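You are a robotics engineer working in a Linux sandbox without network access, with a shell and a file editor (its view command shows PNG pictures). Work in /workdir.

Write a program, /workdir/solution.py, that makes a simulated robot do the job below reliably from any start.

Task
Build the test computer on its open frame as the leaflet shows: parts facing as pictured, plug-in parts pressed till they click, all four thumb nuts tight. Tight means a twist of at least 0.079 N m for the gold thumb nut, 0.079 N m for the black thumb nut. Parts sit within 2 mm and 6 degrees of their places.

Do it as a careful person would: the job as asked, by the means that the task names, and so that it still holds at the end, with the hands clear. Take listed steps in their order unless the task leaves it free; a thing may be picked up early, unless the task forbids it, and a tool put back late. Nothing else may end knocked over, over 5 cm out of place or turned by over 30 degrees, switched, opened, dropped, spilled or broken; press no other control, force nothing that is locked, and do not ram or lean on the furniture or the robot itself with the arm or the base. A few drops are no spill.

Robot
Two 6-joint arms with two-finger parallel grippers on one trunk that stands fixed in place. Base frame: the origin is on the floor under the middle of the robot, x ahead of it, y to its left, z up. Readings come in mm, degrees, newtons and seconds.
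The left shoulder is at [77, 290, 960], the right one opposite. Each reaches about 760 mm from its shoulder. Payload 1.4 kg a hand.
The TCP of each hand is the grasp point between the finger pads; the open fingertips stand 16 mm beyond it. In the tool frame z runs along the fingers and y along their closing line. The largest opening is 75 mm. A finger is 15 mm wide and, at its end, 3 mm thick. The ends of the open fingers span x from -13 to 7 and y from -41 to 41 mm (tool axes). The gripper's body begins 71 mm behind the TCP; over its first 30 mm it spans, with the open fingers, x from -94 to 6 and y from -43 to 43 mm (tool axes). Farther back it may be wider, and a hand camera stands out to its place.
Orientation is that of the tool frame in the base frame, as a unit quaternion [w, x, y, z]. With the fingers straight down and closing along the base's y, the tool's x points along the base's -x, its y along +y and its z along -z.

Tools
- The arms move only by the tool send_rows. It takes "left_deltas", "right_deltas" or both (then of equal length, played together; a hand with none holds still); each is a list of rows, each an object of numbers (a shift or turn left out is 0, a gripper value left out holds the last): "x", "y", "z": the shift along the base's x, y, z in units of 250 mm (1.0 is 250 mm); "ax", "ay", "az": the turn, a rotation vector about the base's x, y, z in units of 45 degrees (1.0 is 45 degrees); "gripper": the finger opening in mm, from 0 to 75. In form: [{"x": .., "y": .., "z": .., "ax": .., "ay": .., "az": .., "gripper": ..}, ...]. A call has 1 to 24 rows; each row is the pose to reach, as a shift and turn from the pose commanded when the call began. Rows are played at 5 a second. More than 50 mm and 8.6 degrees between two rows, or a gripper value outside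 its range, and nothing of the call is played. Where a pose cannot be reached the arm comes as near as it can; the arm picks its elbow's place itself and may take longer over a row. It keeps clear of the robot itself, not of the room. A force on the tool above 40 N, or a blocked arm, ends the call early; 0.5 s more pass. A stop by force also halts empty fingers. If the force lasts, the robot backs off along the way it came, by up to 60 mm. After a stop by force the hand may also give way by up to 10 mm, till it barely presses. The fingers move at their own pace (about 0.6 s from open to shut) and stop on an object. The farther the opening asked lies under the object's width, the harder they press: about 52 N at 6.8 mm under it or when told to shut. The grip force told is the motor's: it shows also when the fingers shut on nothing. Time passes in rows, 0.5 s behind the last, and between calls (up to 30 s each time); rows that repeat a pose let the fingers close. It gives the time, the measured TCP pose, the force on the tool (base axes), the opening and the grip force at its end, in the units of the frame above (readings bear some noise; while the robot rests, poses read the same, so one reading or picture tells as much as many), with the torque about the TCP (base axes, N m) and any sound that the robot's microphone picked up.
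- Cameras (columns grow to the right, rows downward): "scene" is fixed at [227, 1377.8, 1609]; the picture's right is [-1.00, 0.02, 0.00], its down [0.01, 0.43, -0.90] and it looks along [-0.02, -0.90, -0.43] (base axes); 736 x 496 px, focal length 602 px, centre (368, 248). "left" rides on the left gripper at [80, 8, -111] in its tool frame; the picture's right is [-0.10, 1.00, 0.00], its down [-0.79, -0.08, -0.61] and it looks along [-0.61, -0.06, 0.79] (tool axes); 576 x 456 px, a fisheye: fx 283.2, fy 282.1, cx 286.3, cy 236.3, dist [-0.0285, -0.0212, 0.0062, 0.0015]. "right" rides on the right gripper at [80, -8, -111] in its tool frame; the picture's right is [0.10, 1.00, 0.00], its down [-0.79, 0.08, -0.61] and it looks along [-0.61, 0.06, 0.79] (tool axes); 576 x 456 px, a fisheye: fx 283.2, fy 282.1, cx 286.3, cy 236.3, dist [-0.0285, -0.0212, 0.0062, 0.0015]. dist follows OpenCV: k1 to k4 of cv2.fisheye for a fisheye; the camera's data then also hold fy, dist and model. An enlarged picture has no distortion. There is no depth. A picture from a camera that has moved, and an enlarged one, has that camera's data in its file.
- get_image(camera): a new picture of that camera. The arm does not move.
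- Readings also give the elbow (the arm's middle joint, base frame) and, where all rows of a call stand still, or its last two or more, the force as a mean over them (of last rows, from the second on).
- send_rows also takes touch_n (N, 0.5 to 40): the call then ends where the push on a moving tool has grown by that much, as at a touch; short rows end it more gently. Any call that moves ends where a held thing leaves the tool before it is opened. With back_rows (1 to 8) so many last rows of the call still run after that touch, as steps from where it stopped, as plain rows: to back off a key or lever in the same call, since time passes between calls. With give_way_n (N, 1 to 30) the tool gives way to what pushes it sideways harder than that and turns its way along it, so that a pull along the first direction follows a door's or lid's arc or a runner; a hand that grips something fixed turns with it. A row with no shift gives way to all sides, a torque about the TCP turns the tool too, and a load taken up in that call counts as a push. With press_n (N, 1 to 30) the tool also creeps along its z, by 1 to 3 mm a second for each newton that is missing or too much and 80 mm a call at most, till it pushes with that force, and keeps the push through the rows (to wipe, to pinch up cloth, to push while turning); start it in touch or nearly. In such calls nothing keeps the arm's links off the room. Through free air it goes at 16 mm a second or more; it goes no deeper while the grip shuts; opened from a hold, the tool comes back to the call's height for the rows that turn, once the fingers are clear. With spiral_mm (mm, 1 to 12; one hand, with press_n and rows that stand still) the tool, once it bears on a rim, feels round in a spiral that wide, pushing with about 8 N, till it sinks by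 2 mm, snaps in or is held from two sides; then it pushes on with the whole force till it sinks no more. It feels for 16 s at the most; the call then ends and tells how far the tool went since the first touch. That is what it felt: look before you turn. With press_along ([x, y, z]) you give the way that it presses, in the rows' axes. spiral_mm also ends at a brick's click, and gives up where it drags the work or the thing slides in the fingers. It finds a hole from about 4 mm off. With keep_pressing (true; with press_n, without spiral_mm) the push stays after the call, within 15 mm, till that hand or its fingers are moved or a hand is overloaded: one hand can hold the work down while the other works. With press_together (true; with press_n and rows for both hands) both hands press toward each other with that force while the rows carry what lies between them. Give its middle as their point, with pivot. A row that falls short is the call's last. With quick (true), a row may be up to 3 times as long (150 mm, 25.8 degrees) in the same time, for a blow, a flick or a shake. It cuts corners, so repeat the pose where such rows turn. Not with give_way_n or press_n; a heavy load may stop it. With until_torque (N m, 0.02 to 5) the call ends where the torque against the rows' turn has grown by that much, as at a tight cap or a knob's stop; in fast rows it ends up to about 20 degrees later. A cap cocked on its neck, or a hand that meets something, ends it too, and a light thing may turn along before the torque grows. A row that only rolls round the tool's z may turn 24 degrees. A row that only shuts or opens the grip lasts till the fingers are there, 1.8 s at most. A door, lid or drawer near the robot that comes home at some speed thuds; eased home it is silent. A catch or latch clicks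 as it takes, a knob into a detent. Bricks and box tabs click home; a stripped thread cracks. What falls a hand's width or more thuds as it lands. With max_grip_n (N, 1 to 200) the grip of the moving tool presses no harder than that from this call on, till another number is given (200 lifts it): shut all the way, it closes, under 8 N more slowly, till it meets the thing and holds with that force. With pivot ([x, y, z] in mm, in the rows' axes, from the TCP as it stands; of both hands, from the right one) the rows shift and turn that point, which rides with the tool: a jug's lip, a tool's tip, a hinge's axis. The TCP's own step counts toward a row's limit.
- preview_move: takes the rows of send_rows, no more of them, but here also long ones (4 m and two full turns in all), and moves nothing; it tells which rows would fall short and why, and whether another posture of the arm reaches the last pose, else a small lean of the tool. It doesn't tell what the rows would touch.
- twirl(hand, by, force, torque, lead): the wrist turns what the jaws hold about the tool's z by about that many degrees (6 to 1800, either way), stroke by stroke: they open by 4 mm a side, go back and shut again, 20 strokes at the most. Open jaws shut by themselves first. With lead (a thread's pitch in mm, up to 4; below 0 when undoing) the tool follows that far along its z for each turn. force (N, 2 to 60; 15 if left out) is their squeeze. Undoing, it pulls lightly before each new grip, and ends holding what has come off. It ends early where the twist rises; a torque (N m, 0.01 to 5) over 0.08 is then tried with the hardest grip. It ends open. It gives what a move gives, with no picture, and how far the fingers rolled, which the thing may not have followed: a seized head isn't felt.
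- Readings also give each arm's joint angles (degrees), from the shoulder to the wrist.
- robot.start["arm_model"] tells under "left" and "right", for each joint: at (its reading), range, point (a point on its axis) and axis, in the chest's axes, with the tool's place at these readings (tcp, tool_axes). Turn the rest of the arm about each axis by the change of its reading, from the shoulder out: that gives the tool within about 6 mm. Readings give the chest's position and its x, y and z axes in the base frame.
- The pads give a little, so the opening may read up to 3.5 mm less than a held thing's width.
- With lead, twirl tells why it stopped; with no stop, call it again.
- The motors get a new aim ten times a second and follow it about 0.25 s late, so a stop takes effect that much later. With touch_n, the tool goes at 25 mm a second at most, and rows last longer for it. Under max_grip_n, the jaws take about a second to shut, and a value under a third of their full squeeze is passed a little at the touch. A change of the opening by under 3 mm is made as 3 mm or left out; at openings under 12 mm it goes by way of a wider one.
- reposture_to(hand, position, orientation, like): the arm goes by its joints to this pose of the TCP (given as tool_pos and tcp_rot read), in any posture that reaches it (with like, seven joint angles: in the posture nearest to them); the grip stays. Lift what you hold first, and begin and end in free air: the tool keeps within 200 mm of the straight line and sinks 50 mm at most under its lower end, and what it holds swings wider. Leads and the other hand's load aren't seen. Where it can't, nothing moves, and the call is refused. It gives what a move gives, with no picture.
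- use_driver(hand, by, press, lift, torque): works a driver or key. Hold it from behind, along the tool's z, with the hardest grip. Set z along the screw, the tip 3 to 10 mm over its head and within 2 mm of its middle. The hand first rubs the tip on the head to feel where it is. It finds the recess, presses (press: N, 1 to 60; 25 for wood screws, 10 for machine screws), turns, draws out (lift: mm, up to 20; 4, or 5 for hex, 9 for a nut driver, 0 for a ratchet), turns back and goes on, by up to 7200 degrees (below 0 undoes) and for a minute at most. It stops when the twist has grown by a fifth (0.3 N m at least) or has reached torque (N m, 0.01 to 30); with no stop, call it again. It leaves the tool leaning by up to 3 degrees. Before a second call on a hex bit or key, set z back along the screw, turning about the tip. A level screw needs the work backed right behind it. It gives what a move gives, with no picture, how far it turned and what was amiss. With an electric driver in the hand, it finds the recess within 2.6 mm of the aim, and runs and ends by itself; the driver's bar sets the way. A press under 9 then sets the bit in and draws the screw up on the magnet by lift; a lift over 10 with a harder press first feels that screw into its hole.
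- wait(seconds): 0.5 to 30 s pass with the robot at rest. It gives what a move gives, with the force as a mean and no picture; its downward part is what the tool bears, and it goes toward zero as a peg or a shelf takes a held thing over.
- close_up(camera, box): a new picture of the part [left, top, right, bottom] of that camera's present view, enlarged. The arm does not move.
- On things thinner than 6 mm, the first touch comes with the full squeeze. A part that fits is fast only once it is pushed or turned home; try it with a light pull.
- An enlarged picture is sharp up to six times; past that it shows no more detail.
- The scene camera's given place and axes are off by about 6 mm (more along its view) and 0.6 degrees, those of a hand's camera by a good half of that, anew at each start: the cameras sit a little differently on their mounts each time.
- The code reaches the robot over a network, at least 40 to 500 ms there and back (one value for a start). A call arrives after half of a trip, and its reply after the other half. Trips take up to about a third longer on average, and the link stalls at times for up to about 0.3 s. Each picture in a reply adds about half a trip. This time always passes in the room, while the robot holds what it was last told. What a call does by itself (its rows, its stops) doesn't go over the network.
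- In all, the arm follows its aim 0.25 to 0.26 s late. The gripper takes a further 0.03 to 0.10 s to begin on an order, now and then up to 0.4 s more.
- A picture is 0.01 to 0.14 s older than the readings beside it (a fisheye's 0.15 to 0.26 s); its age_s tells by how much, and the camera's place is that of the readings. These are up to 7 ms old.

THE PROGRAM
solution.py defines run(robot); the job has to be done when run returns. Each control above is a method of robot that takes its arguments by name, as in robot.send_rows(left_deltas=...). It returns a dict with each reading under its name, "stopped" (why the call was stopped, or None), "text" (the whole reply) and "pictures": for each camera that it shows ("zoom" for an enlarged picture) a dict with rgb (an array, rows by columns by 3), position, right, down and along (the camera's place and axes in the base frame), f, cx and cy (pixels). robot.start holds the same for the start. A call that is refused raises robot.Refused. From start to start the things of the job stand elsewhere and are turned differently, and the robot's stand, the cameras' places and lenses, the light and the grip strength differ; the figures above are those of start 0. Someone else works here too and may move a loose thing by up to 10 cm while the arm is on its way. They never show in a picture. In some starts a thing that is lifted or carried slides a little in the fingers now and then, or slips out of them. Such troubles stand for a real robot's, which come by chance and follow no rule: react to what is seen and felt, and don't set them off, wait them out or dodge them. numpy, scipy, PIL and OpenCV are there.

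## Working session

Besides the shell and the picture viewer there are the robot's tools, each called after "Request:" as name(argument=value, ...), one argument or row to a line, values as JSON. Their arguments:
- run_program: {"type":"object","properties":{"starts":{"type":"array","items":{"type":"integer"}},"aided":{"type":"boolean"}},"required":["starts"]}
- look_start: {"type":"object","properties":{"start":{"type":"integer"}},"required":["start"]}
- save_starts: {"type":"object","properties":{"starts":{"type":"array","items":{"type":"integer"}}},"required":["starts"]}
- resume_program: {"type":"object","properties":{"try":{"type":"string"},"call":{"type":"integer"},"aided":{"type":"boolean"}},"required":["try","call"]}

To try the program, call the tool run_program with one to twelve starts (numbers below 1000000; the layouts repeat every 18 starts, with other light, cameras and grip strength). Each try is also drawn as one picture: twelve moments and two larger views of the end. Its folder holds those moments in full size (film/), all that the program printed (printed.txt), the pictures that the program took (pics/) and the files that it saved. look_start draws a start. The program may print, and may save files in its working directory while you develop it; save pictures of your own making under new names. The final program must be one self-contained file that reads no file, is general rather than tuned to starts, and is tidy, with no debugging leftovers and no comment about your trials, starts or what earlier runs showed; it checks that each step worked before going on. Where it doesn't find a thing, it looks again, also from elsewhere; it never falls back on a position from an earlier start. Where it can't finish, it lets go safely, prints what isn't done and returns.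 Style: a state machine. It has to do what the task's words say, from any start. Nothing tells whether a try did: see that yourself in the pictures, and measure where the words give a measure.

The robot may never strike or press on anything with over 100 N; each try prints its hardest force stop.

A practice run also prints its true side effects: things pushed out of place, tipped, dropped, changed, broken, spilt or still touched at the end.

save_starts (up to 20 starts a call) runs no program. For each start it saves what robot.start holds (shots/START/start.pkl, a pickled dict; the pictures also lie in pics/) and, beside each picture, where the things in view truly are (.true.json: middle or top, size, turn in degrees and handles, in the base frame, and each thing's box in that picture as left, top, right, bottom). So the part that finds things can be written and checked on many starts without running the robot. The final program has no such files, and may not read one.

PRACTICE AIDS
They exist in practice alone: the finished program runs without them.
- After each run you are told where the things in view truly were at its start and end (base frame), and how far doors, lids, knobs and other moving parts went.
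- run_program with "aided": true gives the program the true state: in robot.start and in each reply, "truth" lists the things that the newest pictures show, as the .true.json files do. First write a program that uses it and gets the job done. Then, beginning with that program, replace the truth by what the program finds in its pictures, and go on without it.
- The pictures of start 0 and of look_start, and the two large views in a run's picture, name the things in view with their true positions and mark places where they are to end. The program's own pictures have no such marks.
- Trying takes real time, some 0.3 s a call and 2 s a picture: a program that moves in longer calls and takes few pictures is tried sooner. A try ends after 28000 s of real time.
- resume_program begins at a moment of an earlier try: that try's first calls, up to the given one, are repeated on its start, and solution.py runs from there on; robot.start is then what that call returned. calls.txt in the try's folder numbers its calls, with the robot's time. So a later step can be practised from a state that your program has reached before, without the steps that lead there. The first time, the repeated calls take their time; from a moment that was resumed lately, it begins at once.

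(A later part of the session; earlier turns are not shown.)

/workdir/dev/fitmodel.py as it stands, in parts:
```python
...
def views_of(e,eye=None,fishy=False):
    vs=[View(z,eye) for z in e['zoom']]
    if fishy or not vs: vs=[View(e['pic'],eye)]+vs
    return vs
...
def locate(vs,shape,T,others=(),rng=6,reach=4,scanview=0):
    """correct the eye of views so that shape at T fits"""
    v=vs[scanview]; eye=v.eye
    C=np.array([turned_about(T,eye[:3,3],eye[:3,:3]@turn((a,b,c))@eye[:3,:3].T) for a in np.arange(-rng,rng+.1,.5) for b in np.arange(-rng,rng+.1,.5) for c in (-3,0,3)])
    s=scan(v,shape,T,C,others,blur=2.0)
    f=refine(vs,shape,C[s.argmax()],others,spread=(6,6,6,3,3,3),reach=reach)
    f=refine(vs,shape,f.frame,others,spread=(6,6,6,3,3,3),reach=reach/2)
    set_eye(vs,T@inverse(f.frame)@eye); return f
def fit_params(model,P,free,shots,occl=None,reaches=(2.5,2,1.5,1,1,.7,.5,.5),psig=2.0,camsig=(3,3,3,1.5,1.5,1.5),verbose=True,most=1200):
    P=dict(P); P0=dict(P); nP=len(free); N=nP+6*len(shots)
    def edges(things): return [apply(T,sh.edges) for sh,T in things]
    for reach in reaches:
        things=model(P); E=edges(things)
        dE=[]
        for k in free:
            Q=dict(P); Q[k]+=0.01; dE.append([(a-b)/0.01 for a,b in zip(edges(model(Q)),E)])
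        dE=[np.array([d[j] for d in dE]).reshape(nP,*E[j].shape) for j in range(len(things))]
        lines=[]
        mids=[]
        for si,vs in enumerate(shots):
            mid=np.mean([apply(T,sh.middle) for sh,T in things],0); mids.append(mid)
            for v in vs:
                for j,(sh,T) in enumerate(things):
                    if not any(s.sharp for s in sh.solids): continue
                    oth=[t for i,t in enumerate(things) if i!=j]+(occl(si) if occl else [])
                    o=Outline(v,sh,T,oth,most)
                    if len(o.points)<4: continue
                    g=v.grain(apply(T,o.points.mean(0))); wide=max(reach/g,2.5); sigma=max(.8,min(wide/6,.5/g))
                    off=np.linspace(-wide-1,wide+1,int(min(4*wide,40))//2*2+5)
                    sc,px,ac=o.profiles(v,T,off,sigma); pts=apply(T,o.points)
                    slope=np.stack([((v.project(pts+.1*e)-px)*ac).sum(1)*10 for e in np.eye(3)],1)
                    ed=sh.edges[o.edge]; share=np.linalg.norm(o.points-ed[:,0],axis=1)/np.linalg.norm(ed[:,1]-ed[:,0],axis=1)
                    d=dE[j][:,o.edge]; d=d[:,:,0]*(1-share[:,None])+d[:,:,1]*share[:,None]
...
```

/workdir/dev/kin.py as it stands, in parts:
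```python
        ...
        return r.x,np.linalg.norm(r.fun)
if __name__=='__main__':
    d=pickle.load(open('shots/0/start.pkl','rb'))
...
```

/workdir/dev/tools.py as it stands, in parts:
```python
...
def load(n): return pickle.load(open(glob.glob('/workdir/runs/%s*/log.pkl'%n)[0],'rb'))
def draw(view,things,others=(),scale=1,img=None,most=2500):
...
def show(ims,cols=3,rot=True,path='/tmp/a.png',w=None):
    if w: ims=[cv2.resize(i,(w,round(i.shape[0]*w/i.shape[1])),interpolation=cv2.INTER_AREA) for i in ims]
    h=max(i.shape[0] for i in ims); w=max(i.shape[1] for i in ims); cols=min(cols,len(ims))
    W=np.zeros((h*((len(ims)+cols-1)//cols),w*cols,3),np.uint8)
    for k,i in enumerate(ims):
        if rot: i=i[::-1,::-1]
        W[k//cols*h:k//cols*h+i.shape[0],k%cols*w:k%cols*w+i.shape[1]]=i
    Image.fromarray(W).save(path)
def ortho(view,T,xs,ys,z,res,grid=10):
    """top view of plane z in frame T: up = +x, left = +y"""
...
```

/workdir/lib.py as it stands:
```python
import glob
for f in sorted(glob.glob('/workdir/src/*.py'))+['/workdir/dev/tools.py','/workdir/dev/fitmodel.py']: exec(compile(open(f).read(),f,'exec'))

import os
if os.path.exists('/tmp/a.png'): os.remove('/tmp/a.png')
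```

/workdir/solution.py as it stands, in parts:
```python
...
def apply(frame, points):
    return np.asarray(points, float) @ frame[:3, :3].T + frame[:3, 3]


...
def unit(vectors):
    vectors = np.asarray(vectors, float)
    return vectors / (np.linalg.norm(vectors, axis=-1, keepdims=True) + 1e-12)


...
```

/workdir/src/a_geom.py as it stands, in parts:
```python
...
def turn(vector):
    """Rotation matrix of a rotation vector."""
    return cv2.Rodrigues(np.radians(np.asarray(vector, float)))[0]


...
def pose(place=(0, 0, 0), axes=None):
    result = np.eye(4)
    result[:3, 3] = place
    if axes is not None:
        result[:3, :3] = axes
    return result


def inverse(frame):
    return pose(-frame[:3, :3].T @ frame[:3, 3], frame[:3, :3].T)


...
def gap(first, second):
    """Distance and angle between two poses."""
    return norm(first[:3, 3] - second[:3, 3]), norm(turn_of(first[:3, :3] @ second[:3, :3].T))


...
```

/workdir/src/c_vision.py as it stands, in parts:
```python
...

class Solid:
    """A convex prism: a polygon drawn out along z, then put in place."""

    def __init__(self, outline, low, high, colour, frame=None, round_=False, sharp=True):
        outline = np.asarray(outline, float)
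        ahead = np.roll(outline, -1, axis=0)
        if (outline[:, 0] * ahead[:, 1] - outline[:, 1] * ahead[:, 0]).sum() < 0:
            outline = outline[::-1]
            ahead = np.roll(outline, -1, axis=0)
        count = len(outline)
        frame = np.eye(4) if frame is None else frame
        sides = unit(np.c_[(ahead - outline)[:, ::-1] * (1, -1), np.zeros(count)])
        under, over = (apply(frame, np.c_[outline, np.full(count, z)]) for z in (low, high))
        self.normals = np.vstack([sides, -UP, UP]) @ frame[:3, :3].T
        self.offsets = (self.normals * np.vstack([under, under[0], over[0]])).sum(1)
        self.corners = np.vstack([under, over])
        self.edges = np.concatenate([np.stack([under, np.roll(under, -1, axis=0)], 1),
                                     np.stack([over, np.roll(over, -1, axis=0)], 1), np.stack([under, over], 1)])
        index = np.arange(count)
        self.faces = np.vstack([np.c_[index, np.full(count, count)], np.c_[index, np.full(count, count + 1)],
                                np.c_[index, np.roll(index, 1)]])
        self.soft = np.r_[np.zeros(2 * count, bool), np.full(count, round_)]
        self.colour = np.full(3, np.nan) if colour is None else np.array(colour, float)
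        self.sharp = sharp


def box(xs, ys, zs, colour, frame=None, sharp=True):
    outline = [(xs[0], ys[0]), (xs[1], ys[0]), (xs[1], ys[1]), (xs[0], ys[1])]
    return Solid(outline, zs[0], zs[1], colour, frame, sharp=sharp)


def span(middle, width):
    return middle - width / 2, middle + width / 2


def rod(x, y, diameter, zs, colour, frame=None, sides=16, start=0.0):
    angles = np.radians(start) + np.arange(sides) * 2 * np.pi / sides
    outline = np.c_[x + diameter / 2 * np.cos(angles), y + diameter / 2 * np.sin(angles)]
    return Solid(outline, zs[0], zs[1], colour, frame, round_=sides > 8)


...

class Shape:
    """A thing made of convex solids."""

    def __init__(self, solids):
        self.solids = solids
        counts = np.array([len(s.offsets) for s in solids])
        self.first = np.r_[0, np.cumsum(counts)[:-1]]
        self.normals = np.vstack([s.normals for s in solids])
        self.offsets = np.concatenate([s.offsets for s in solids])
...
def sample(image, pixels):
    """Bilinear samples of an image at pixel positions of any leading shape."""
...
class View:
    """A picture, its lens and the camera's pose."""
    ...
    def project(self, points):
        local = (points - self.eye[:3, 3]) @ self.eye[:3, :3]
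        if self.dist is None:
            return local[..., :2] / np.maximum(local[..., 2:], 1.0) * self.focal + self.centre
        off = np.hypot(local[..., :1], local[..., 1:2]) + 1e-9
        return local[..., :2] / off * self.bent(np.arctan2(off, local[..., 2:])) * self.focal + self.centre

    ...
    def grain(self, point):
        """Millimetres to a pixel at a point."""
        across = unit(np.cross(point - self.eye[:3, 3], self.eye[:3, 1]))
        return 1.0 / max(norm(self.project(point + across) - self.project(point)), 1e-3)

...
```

View /tmp/a.png

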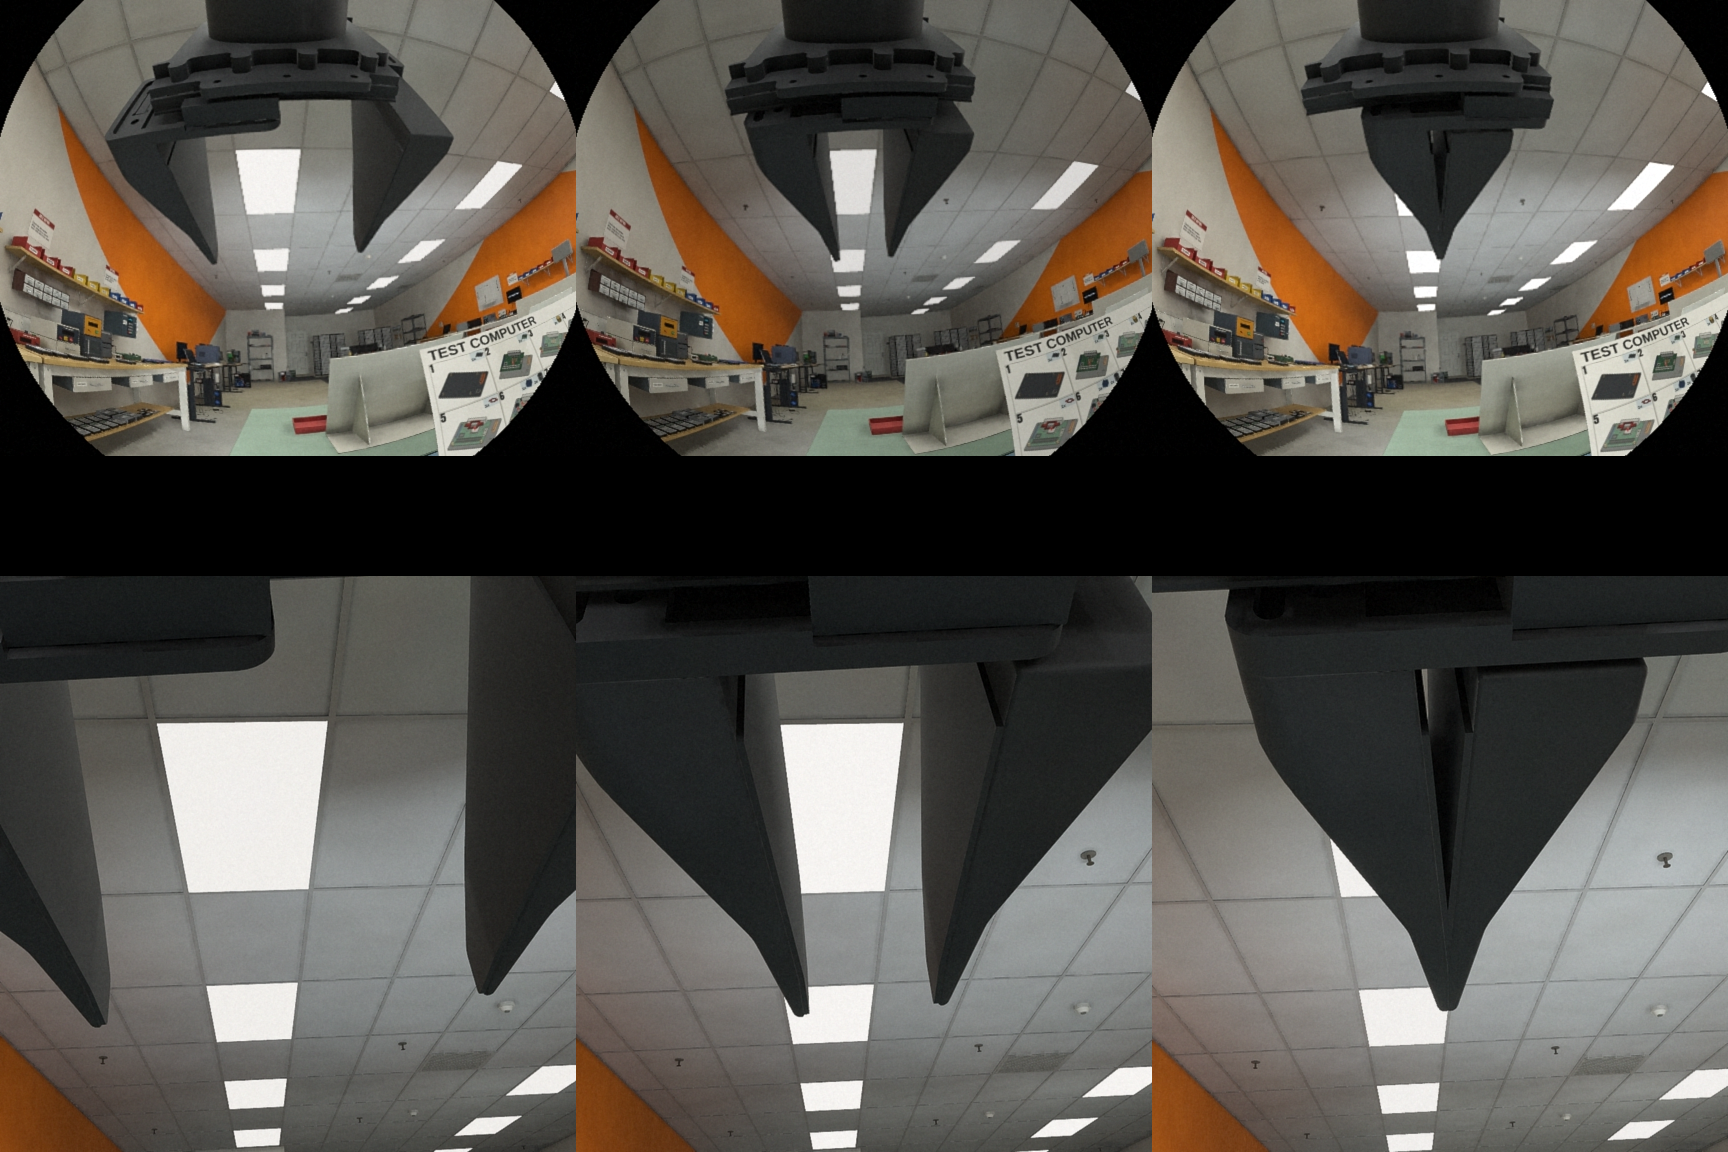

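```bash
cd /workdir && python3 - <<'EOF'
s=open('src/c_vision.py').read()
a=s.index('class Solid:'); b=s.index('class Shape:')
new='''class Solid:
    """A convex body between two polygons with parallel sides."""

    def __init__(self, under, over, colour, frame=None, sharp=True):
        frame = np.eye(4) if frame is None else frame
        under, over = apply(frame, under), apply(frame, over)
        count = len(under)
        index = np.arange(count)
        ahead = np.roll(index, -1)
        self.corners = np.vstack([under, over])
        around = under[ahead] - under + over[ahead] - over
        ends = [np.cross(ring[1] - ring[0], ring[2] - ring[1]) for ring in (under, over)]
        normals = unit(np.vstack([np.cross(around, over - under), *ends]))
        bases = np.vstack([under, under[0], over[0]])
        self.normals = normals * np.sign(((bases - self.corners.mean(0)) * normals).sum(1))[:, None]
        self.offsets = (self.normals * bases).sum(1)
        self.edges = np.concatenate([np.stack(pair, 1) for pair in
                                     ((under, under[ahead]), (over, over[ahead]), (under, over))])
        self.faces = np.vstack([np.c_[index, np.full(count, count)], np.c_[index, np.full(count, count + 1)],
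                                np.c_[index, np.roll(index, 1)]])
        self.soft = np.r_[np.zeros(2 * count, bool), np.full(count, count > 8)]
        self.colour = np.full(3, np.nan) if colour is None else np.array(colour, float)
        self.sharp = sharp


def level(outline, z):
    return np.c_[np.asarray(outline, float), np.full(len(outline), z)]


def oblong(xs, ys, z):
    return level([(xs[0], ys[0]), (xs[1], ys[0]), (xs[1], ys[1]), (xs[0], ys[1])], z)


def prism(outline, zs, colour, frame=None, sharp=True):
    return Solid(level(outline, zs[0]), level(outline, zs[1]), colour, frame, sharp)


def box(xs, ys, zs, colour, frame=None, sharp=True):
    return Solid(oblong(xs, ys, zs[0]), oblong(xs, ys, zs[1]), colour, frame, sharp)


def span(middle, width):
    return middle - width / 2, middle + width / 2


def rod(x, y, diameters, zs, colour, frame=None, sides=16, start=0.0, sharp=True):
    angles = np.radians(start) + np.arange(sides) * 2 * np.pi / sides
    circle = np.c_[np.cos(angles), np.sin(angles)] / 2
    under, over = (level((x, y) + circle * d, z) for d, z in zip(np.broadcast_to(diameters, 2), zs))
    return Solid(under, over, colour, frame, sharp)


def well(xs, ys, zs, wall, colour, frame=None):
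    """Four walls, given by their outer faces."""
    wx, wy = np.broadcast_to(wall, 2)
    return [box((xs[0], xs[0] + wx), ys, zs, colour, frame), box((xs[1] - wx, xs[1]), ys, zs, colour, frame),
            box(xs, (ys[0], ys[0] + wy), zs, colour, frame), box(xs, (ys[1] - wy, ys[1]), zs, colour, frame)]


'''
open('src/c_vision.py','w').write(s[:a]+new+s[b:])
EOF
cat > /tmp/t.py <<'EOF'
exec(open('lib.py').read())
sc,L=load('016')
for e in sc: print(type(e), e.keys() if isinstance(e,dict) else [type(x) for x in e])
EOF
python3 /tmp/t.py; sed -n '/^def run/,$p' runs/016_start10/solution.py
```

```text
<class 'tuple'> [<class 'str'>, <class 'numpy.ndarray'>, <class 'dict'>]
<class 'tuple'> [<class 'str'>, <class 'numpy.ndarray'>, <class 'dict'>]
<class 'tuple'> [<class 'str'>, <class 'numpy.ndarray'>, <class 'dict'>]
def run(robot):
    L=RawArm(robot,'left'); R=RawArm(robot,'right')
    def park(A): A.go(A.c.joints(pose((250,450*A.c.mirror,950),hand_axes())))
    park(R)
    sc=robot.start['pictures']['scene']; P=np.array([400,380,920.])
    d=unit(sc['position']-P); el=math.degrees(math.asin(d[2])); az=math.degrees(math.atan2(-d[0],d[1]))
    out=[]
    def look(tag):
        c=apply(L.T,(-10,0,-70)); v=c-sc['position']; u=sc['cx']+sc['f']*(v@sc['right'])/(v@sc['along']); w=sc['cy']+sc['f']*(v@sc['down'])/(v@sc['along'])
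        z=robot.close_up(camera='scene',box=[u-105,w-70,u+105,w+70])['pictures']['zoom']
        out.append((tag,L.T.copy(),z))
    T=pose(P,rz(az)@rx(el)@hand_axes()); print(L.c.margin(T)); L.go(L.c.joints(T)); look('side')
    T=pose(P,rz(az)@rx(el)@hand_axes(-90)); print(L.c.margin(T)); L.go(L.c.joints(T)); look('front')
    L.go(L.aim,grip=20,nmin=5); look('front20')
    for A in (L,R):
        A.go(A.c.joints(pose((600,430*A.c.mirror,1090),hand_axes(0,80))))
        for g in (75,50,25,10,0):
            A.go(A.aim,grip=g,nmin=6); shoot(A,'g%d'%g)
            LOG[-1]['zoom'].append(robot.close_up(camera=A.side,box=[190,150,390,350])['pictures']['zoom'])
    pickle.dump((out,LOG),open('log.pkl','wb'))
```

```bash
cd /workdir && cat > /tmp/t.py <<'EOF'
exec(open('lib.py').read())
sc,L=load('016')
tag,T,z=sc[0]
v=View(z)
# side ortho: plane y=+38 (near finger). frame with X=-z_tool(up), Y=x_tool
F=T@pose((0,0,0),np.array([[0,1,0],[0,0,-1],[-1,0,0]]).T.T)
F=T@pose((0,0,0),np.c_[[0,0,-1],[1,0,0],[0,-1,0]])
im=ortho(v,F,(-30,125),(-110,30),-42,0.16)
im=(255*(im/255.)**.55).astype(np.uint8)
tag,T,z=sc[2]; v=View(z); F=T@pose((0,0,0),np.c_[[0,0,-1],[0,1,0],[1,0,0]])
im2=ortho(v,F,(-30,125),(-70,70),0,0.16); im2=(255*(im2/255.)**.55).astype(np.uint8)
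show([im,im2],rot=False)
EOF
python3 /tmp/t.py
```

```text
(no output)
```

View /tmp/a.png

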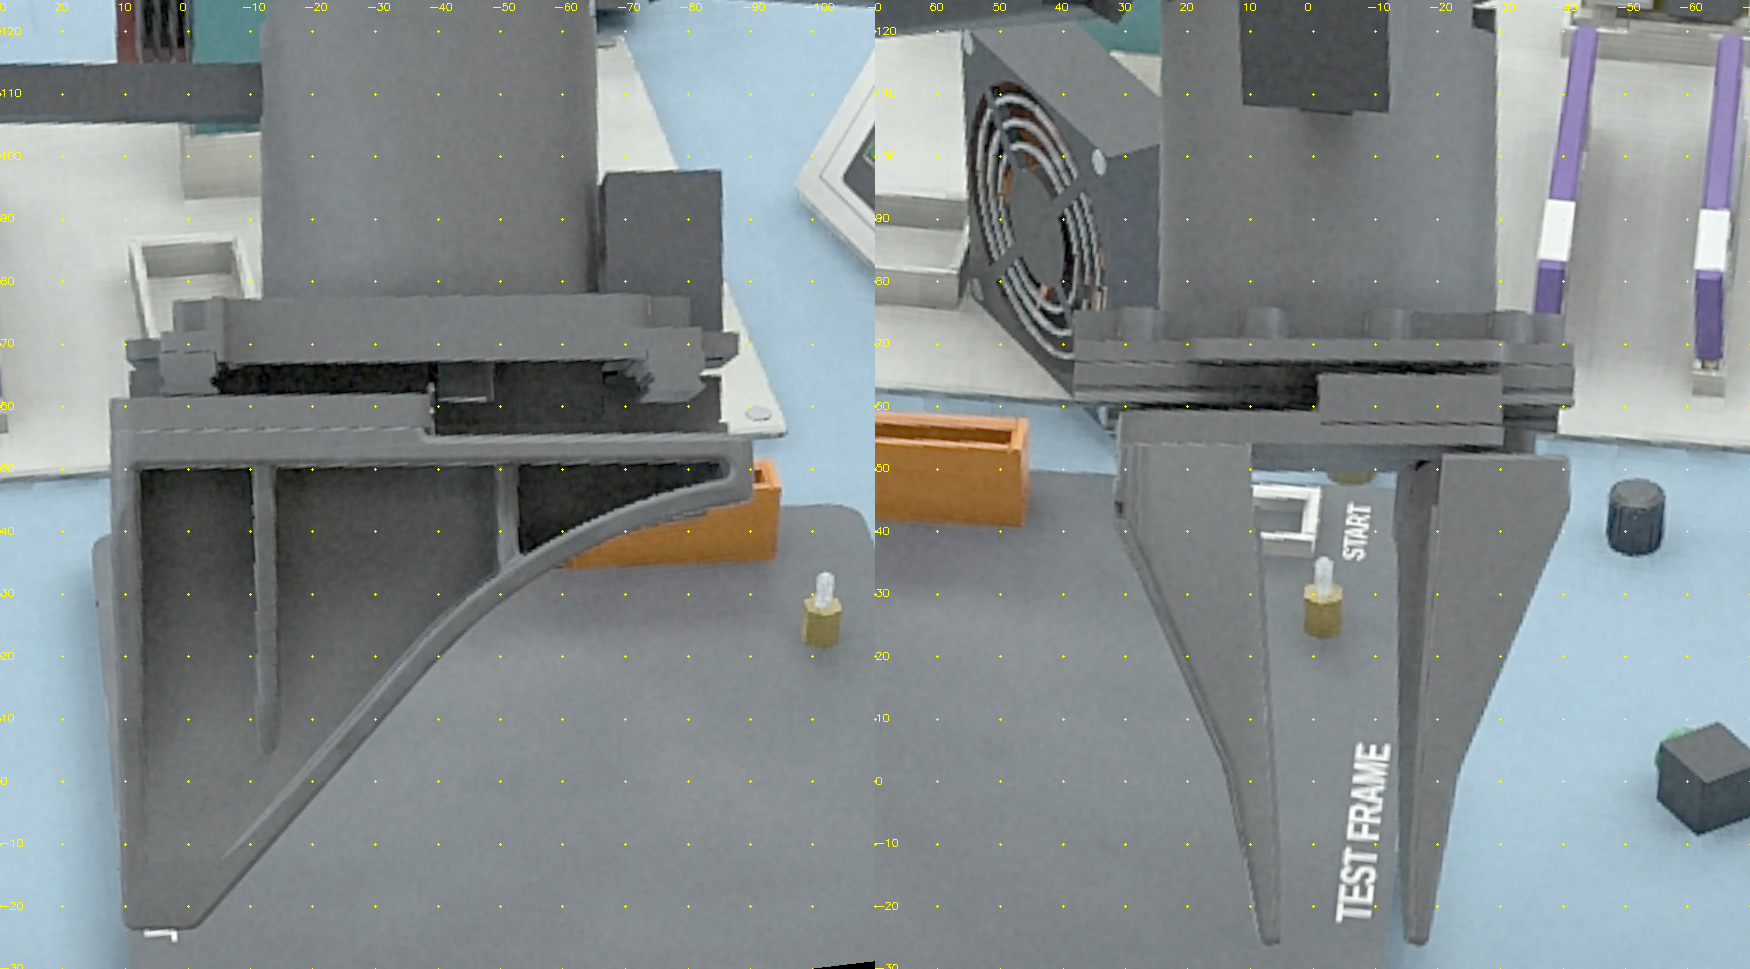

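```bash
cd /workdir && python3 - <<'EOF'
s=open('dev/fitmodel.py').read()
s=s.replace("verbose=True,most=1200):","verbose=True,most=1200,only=None):")
s=s.replace("if not any(s.sharp for s in sh.solids): continue","if not any(s.sharp for s in sh.solids) or (only and j not in only(si)): continue")
s=s.replace("oth=[t for i,t in enumerate(things) if i!=j]+","oth=[t for i,t in enumerate(things) if i!=j and (not only or i in only(si))]+")
open('dev/fitmodel.py','w').write(s)
EOF
cat > dev/m_finger.py <<'EOF'
exec(open('lib.py').read())
sc,L=load('016')
DARK=(38,40,42)
def fingers(P,w):
    S=[]
    lv=[(16,P['a0'],P['b0'],P['i0'],P['o0']),(P['z1'],P['a1'],P['b1'],P['i1'],P['o1']),(P['z2'],P['a2'],P['b1'],P['i2'],P['o2'])]
    for s in (1,-1):
        R=[oblong((a,b),(s*(w/2+i),s*(w/2+o)),z) for z,a,b,i,o in lv]
        S+=[Solid(R[0],R[1],DARK),Solid(R[1],R[2],DARK)]
        S+=[box((-93,7),(s*(w/2+2),s*(w/2+25)),(-66,P['z2']),None,sharp=False)]
    S+=[box((-94,7),(-43,43),(-86,-62),None,sharp=False)]
    return Shape(S)
P=dict(a0=-5,b0=6.5,i0=0,o0=2.7,z1=-10,a1=-28,b1=7,i1=1.2,o1=8,z2=-45,a2=-60,i2=3,o2=21)
for s in 'lr':
    for k in range(6): P[s+str(k)]=0
shots=[]
for e in L:
    v=View(e['zoom'][0]); eye=inverse(e['T'])@v.read; shots.append([View(e['zoom'][0],eye),View(e['pic'],eye)])
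    if e['tag']=='g75': print(eye)
def model(P): return [(fingers(P,e['read'][e['side']+'_gripper_width']),pose([P[e['side'][0]+str(k)] for k in range(3)],turn([.1*P[e['side'][0]+str(k)] for k in range(3,6)]))) for e in L]
cam=[s+str(k) for s in 'lr' for k in range(6)]
P=fit_params(model,P,cam,shots,camsig=(1e-3,)*6,only=lambda si:[si],reaches=(5,4,3,2),psig=3)
P=fit_params(model,P,cam+['a0','i0','o0','z1','a1','b1','i1','o1','a2','i2','o2'],shots,camsig=(1e-3,)*6,only=lambda si:[si],reaches=(2,1.5,1,1,.7,.5),psig=3)
M=model(P)
show([draw(shots[i][0],[M[i]]) for i in (0,2,4,5,7,9)])
EOF
time python3 dev/m_finger.py
```

```text
[[  -0.1    -0.79   -0.61   80.01]
 [   1.     -0.08   -0.06    7.81]
 [  -0.     -0.61    0.79 -111.19]
 [   0.      0.      0.      1.  ]]
[[   0.1    -0.79   -0.61   80.77]
 [   1.      0.08    0.06   -7.41]
 [   0.     -0.61    0.79 -111.01]
 [   0.      0.      0.      1.  ]]
support 0.78 rms px 1.91
l0=-0.19, l1=1.62, l2=0.09(±0.2), l3=-3.25(±0.6), l4=-3.74(±1.3), l5=-1.26(±0.8), r0=-5.91, r1=0.39, r2=3.33(±0.2), r3=0.95(±0.7), r4=-3.34(±1.4), r5=1.69(±0.9)
support 0.69 rms px 0.64
l0=0.44, l1=1.68, l2=0.75, l3=-2.79(±0.2), l4=-1.97(±1.6), l5=0.19(±0.3), r0=-5.33, r1=0.43, r2=3.97(±0.2), r3=0.76(±0.3), r4=-2.72(±1.7), r5=1.93(±0.3), a0=-5.91(±0.2), i0=0.09, o0=2.83, z1=-11.30(±0.2), a1=-29.72(±0.3), b1=6.66(±0.2), i1=0.91, o1=7.59, a2=-59.29(±0.6), i2=3.06, o2=21.63
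real	0m9.549s
user	0m10.592s
sys	0m0.424s
```

View /tmp/a.png

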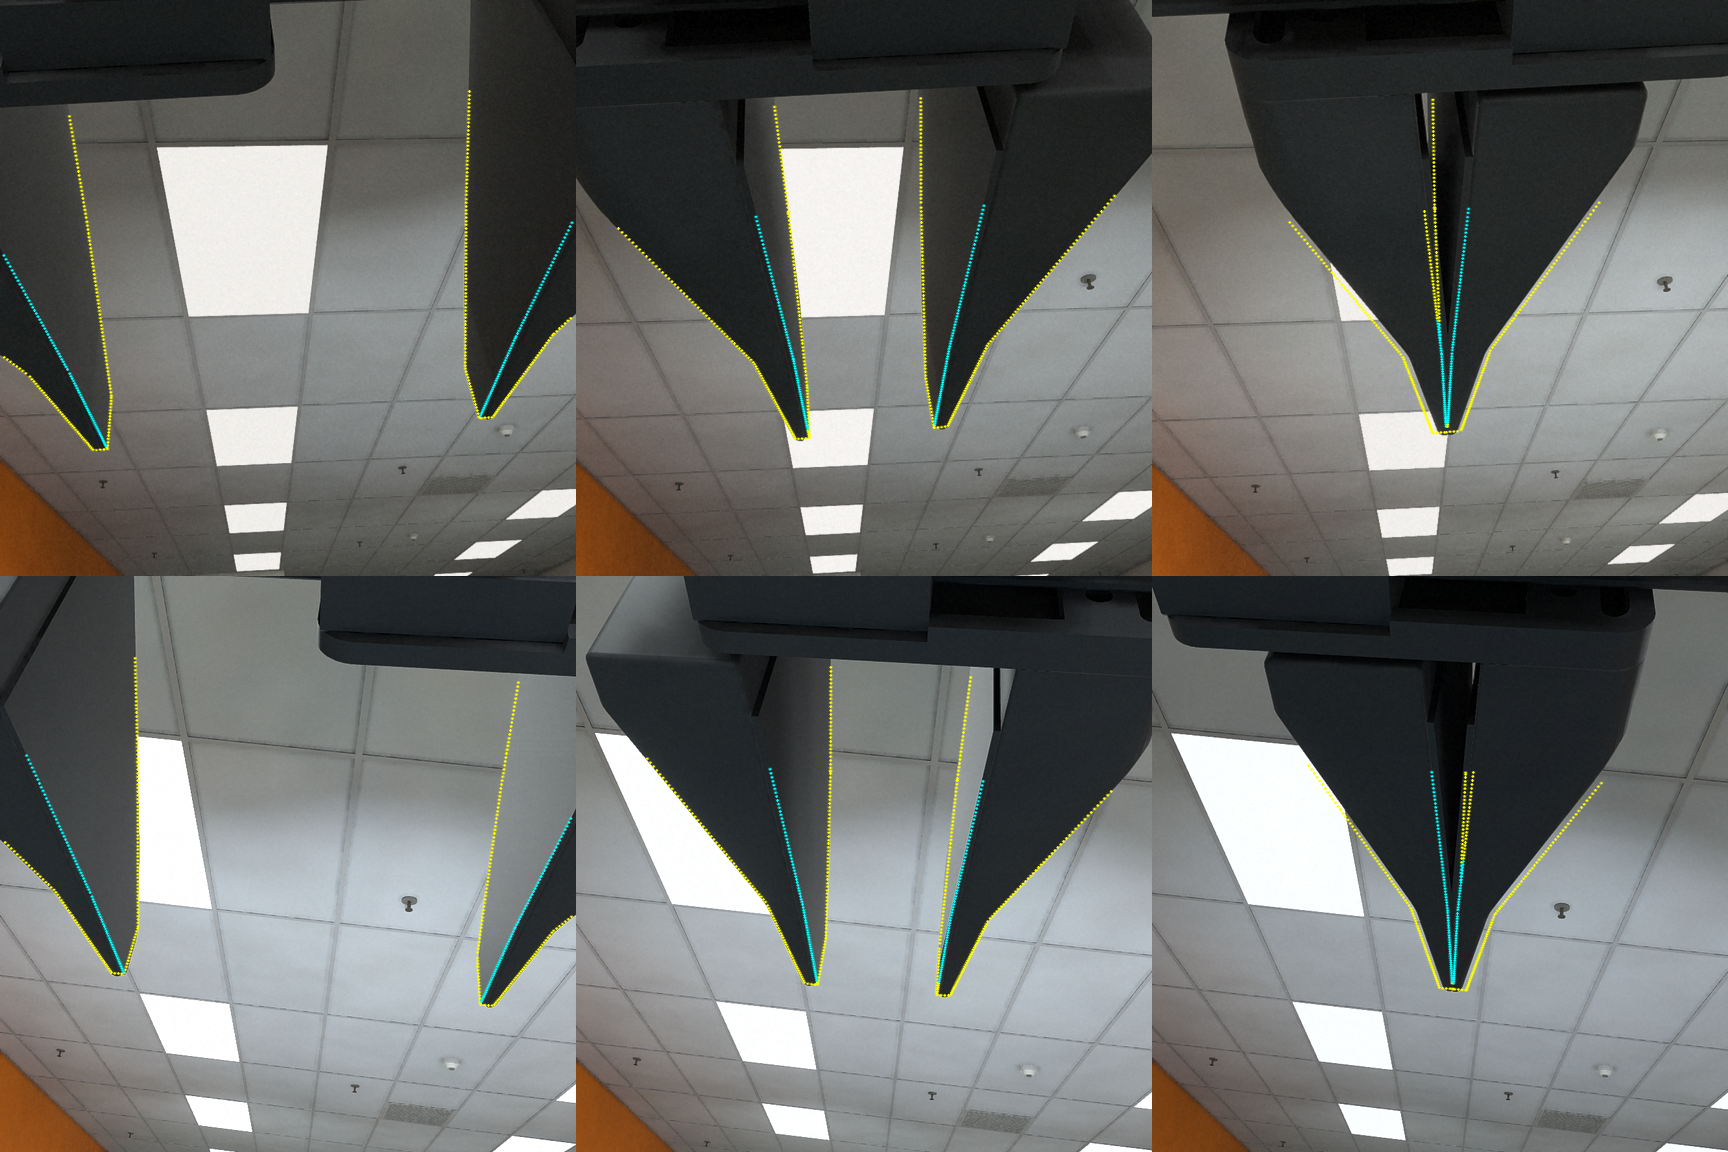

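```bash
cd /workdir && cat > src/d_models.py <<'EOF'


# -------------------------------------------------------------------- models
# A part's axes are those of the finished computer: x away from the viewer of the leaflet, y to the left, z up.

FINGER = (40, 42, 44)
TIP = 16.0
FINGER_LEVELS = ((TIP, -5.9, 0.1, 2.8), (-11.3, -29.7, 0.9, 7.6), (-52.0, -65.4, 3.5, 24.5))


def hand_model(opening):
    """Fingers and gripper body in the tool frame."""
    solids = [box((-94, 7), (-43, 43), (-86, -62), None, sharp=False),
              rod(-44, 0, 58, (-166, -86), None, sides=10, sharp=False)]
    for side in (1, -1):
        rings = [oblong((back, 6.6), (side * (opening / 2 + inner), side * (opening / 2 + outer)), z)
                 for z, back, inner, outer in FINGER_LEVELS]
        solids += [Solid(rings[0], rings[1], FINGER), Solid(rings[1], rings[2], FINGER),
                   box((-94, 7), sorted((side * (opening / 2 + 3), side * (opening / 2 + 25))), (-66, -52), None,
                       sharp=False)]
    return Shape(solids)
EOF
cat >> dev/fitmodel.py <<'EOF'
CAMOFF={('014','left'):(.44,1.68,.75),('014','right'):(-5.33,.43,3.97)}
def hand_of(e,eye,run='014'):
    side=e['side']; rel=inverse(e['T'])@View(e['pic']).read
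    return (hand_model(e['read'][side+'_gripper_width']),eye@inverse(rel)@pose(CAMOFF.get((run,side),(0,0,0))))
EOF
cat > dev/m_board.py <<'EOF'
exec(open('lib.py').read())
st,L=load('014'); E=[L[i] for i in (0,2,4,6,8)]
GREEN=(40,88,52); SILVER=(150,152,152); WHITE=(175,173,163); BLACK=(38,38,38); BLUE=(45,88,150); GOLDP=(115,105,62); RED=(170,55,48); CHOKE=(62,64,66)
def mouth(xs,ys,z,wall,lip,colour):
    """walls with the top sloping inward"""
    wx,wy=np.broadcast_to(wall,2); S=[]
    S+=well(xs,ys,(0,z),(wx,wy),colour)
    return S
def board(P):
    g=lambda k:P[k]
    S=[box((-85,85),(-85,85),(-1.6,0),GREEN)]
    for a in (1,-1):
        for b in (1,-1):
            S+=[rod(a*g('hx'),b*g('hy'),g('ring'),(0,.05),SILVER),rod(a*g('hx'),b*g('hy'),g('hole'),(0,.08),(90,90,90))]
    S+=[box((g('io0'),g('io1')),(g('ioa'),g('iob')),(0,g('ioh')),SILVER)]
    for k in range(7): S+=[box(span(g('chx'),g('chw')),span(g('chy')+k*g('chp'),g('chw')),(0,g('chh')),CHOKE)]
    for k in range(3): S+=[rod(g('cax')+k*g('cap'),g('cay'),g('cad'),(0,g('cah')),SILVER,sides=10)]
    cx,cy,w,h=g('cx'),g('cy'),g('cw'),g('ch'); t=g('ct')
    S+=[box(span(cx,w-g('cfi')),span(cy,w),(0,g('cf')),WHITE),box(span(cx,g('cp')),span(cy,g('cp')),(0,g('cf')+.1),GOLDP)]
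    for s in (1,-1):
        S+=[box(span(cx,w),sorted((cy+s*w/2,cy+s*(w/2-t))),(0,h),WHITE)]
        for u in (1,-1): S+=[box(sorted((cx+u*w/2,cx+u*(w/2-t))),sorted((cy+s*w/2,cy+s*g('cg'))),(0,h),WHITE)]
        y=g('sy')+s*g('sd')
        S+=[rod(g('sx'),y,g('shd'),(0,g('shh')),(120,120,120),sides=6,start=0),rod(g('sx'),y,g('std'),(0,g('sth')),SILVER,sides=10)]
    for x in (g('m1'),g('m2')):
        S+=well(span(x,g('mw')),span(g('my'),g('ml')),(0,g('mh')),g('mt'),BLACK)+[box(span(x,g('mw')),span(g('my'),g('ml')),(0,1),BLACK)]
    S+=well(span(g('kx'),g('kw')),span(g('ky'),g('kw')),(0,g('kh')),g('kt'),BLACK)+[box(span(g('kx'),g('kw')),span(g('ky'),g('kw')),(0,g('kf')),CHOKE)]
    S+=well(span(g('bx'),g('bl')),span(g('by'),g('bw')),(0,g('bh')),g('bt'),BLUE)+[box(span(g('bx'),g('bl')),span(g('by'),g('bw')),(0,1),BLUE)]
    S+=well(span(g('px'),g('pl')),span(g('py'),g('pw')),(0,g('ph')),g('pt'),WHITE)+[box(span(g('px'),g('pl')),span(g('py'),g('pw')),(0,1),WHITE)]
    return Shape(S)
P=dict(hx=78,hy=78,ring=9,hole=4.6,io0=62,io1=85,ioa=-60,iob=44,ioh=30,chx=53.5,chw=7,chy=-42,chp=10,chh=5,cax=42,cap=10,cay=56,cad=6.5,cah=8,
 cx=16,cy=-12,cw=46,ch=5,ct=2.5,cf=2,cfi=2,cp=34,cg=11,sx=16,sy=-12,sd=42,shd=8,shh=5,std=4,sth=18,m1=-44,m2=-63,mw=7,my=0,ml=138,mh=7,mt=2.5,kx=-12,ky=54,kw=26,kh=5,kt=2.5,kf=1,bx=17,bl=95,by=76,bw=7.5,bh=10,bt=2.5,px=-2,pl=56,py=-76,pw=13,ph=11,pt=2)
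if os.path.exists('dev/board.pkl'): P.update(pickle.load(open('dev/board.pkl','rb'))[0])
T=pose((515,395,761.6))
if __name__=='__main__':
    shots=[views_of(e,fishy=True) for e in E]
    for e,vs in zip(E,shots):
        f=locate(vs,board(P),T,[hand_of(e,vs[0].eye)]); print(f.support,gap(vs[0].eye,vs[0].read))
    shots=[vs[1:] for vs in shots]
    occ=lambda si:[hand_of(E[si],shots[si][0].eye)]
    P=fit_params(lambda P:[(board(P),T)],P,list(P),shots,occ,reaches=(3,3,2,2,1.5,1,.7,.5,.5),most=500)
    pickle.dump((P,[vs[0].eye for vs in shots]),open('dev/board.pkl','wb'))
    show([draw(shots[i][j],[(board(P),T)],occ(i)) for i,j in ((0,0),(0,1),(1,3),(2,2),(3,3),(4,3))])
EOF
time python3 dev/m_board.py
```

```text
0.48789746226462416 (3.4830395636192972, 3.2811117748839727)
0.4999391549806598 (4.4931523312783685, 2.945383932147959)
0.43535679078365624 (6.312572571596492, 3.5782849043318308)
0.4251075900168047 (5.696279706114872, 3.169563601986484)
0.4868871051803226 (9.678599276103563, 3.9131814529074394)
support 0.61 rms px 0.52
hx=77.98, hy=78.06, ring=9.49, hole=4.61, io0=61.52, io1=85.46, ioa=-59.74, iob=44.40, ioh=28.18, chx=53.14, chw=7.34, chy=-44.08, chp=11.00, chh=4.21, cax=45.15, cap=8.98, cay=55.05, cad=6.45, cah=7.79, cx=16.10, cy=-12.00, cw=46.90, ch=5.49, ct=3.78, cf=2.82, cfi=5.96, cp=32.78, cg=10.97, sx=16.11, sy=-12.03, sd=42.05, shd=8.73, shh=5.68, std=4.12, sth=18.42, m1=-43.92, m2=-62.94, mw=8.29, my=0.03, ml=139.78, mh=6.83, mt=3.78, kx=-12.89, ky=53.06, kw=26.52, kh=4.70, kt=2.62, kf=0.10, bx=16.03, bl=91.89, by=76.03, bw=8.36, bh=10.22, bt=3.48, px=-3.87, pl=56.91, py=-76.09, pw=14.86, ph=10.90, pt=3.95
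real	0m19.849s
user	0m25.249s
sys	0m0.901s
```

View /tmp/a.png

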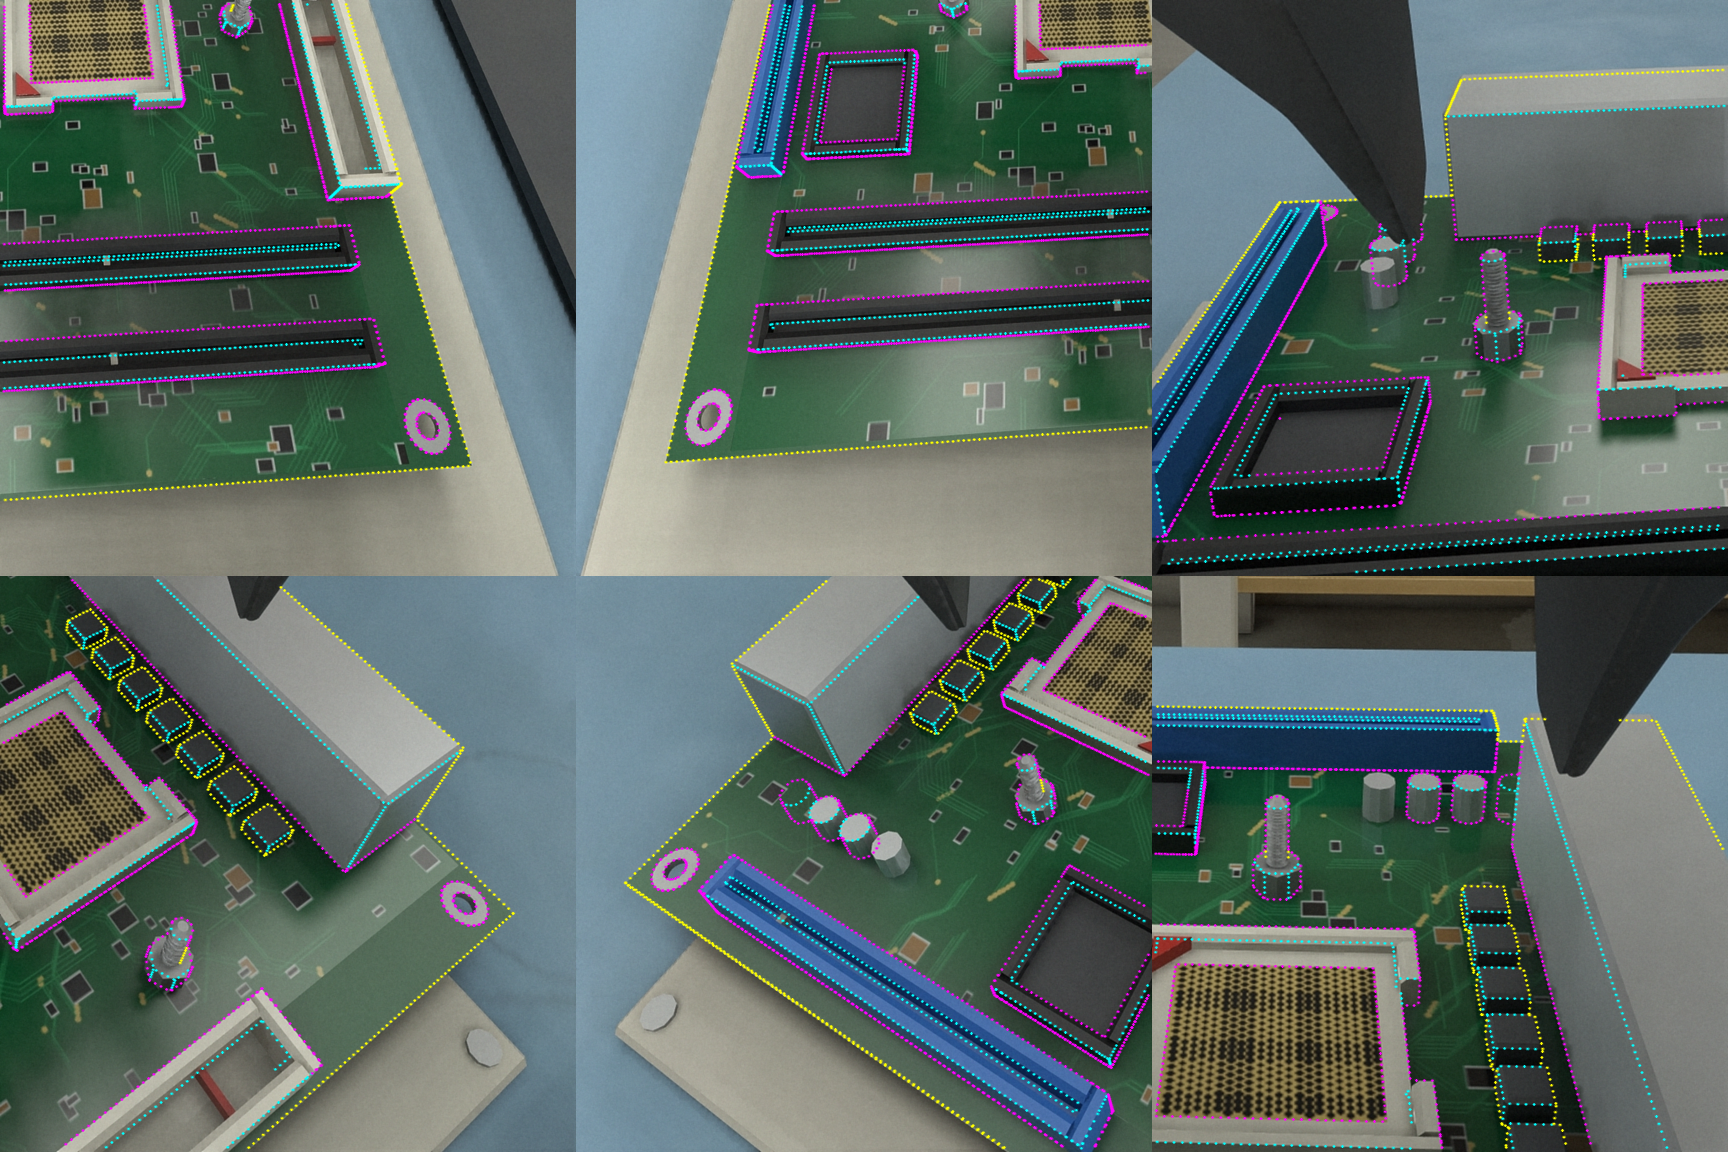

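```bash
cd /workdir && python3 - <<'EOF'
s=open('src/c_vision.py').read()
a=s.index('def well('); b=s.index('class Shape:')
new='''def wall(xs, ys, zs, colour, inward, bevel=(0.0, 0.0)):
    """A wall whose top is bevelled on the side that inward (x, y) points to. bevel: width and depth."""
    limits = np.array([xs, ys], float)
    axis = int(inward[1] != 0)
    far = int(inward[axis] > 0)
    outer, inner = limits[axis, 1 - far], limits[axis, far]
    section = [(outer, zs[0]), (inner, zs[0]), (inner, zs[1] - bevel[1]),
               (inner - inward[axis] * bevel[0], zs[1]), (outer, zs[1])]
    if not bevel[0]:
        return box(xs, ys, zs, colour)
    order = [0, 2, 1] if axis == 0 else [2, 0, 1]
    return Solid(*(level(section, end)[:, order] for end in limits[1 - axis]), colour)


def well(x, y, size, zs, thickness, colour, bevel=(0.0, 0.0)):
    """Four walls round a middle. size: their outer measures."""
    xs, ys = span(x, size[0]), span(y, size[1])
    wx, wy = np.broadcast_to(thickness, 2)
    return [wall((xs[0], xs[0] + wx), ys, zs, colour, (1, 0), bevel),
            wall((xs[1] - wx, xs[1]), ys, zs, colour, (-1, 0), bevel),
            wall(xs, (ys[0], ys[0] + wy), zs, colour, (0, 1), bevel),
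            wall(xs, (ys[1] - wy, ys[1]), zs, colour, (0, -1), bevel)]


'''
open('src/c_vision.py','w').write(s[:a]+new+s[b:])
EOF
cat > /tmp/t.py <<'EOF'
exec(open('lib.py').read())
st,L=load('014'); E=[L[i] for i in (0,2,4,6,8)]
P,eyes=pickle.load(open('dev/board.pkl','rb')); T=pose((515,395,761.6))
def crop(i,j,p,r=9,n=430):
    v=View(E[i]['zoom'][j],eyes[i]); c=v.project(apply(T,p)); h=r/v.grain(apply(T,p))
    g=np.linspace(-h,h,n); im=sample(v.rgb,c+np.stack(np.meshgrid(g,g),-1))
    return (255*(np.clip(im/im.max(),0,1))**.7).astype(np.uint8)
show([crop(4,3,(38,8,3)),crop(2,2,(38,-32,3)),crop(3,2,(22,-76,8),12),crop(2,2,(22,-76,8),12),crop(4,3,(58,76,8)),crop(3,3,(58,76,8)),crop(1,1,(-63,66,5)),crop(4,0,(-63,-66,5)),crop(1,3,(-24,44,3)),crop(4,3,(16,30,9),13),crop(2,3,(-5,9,3)),crop(1,0,(-30,-76,8),12)],4)
EOF
python3 /tmp/t.py
```

```text
(no output)
```

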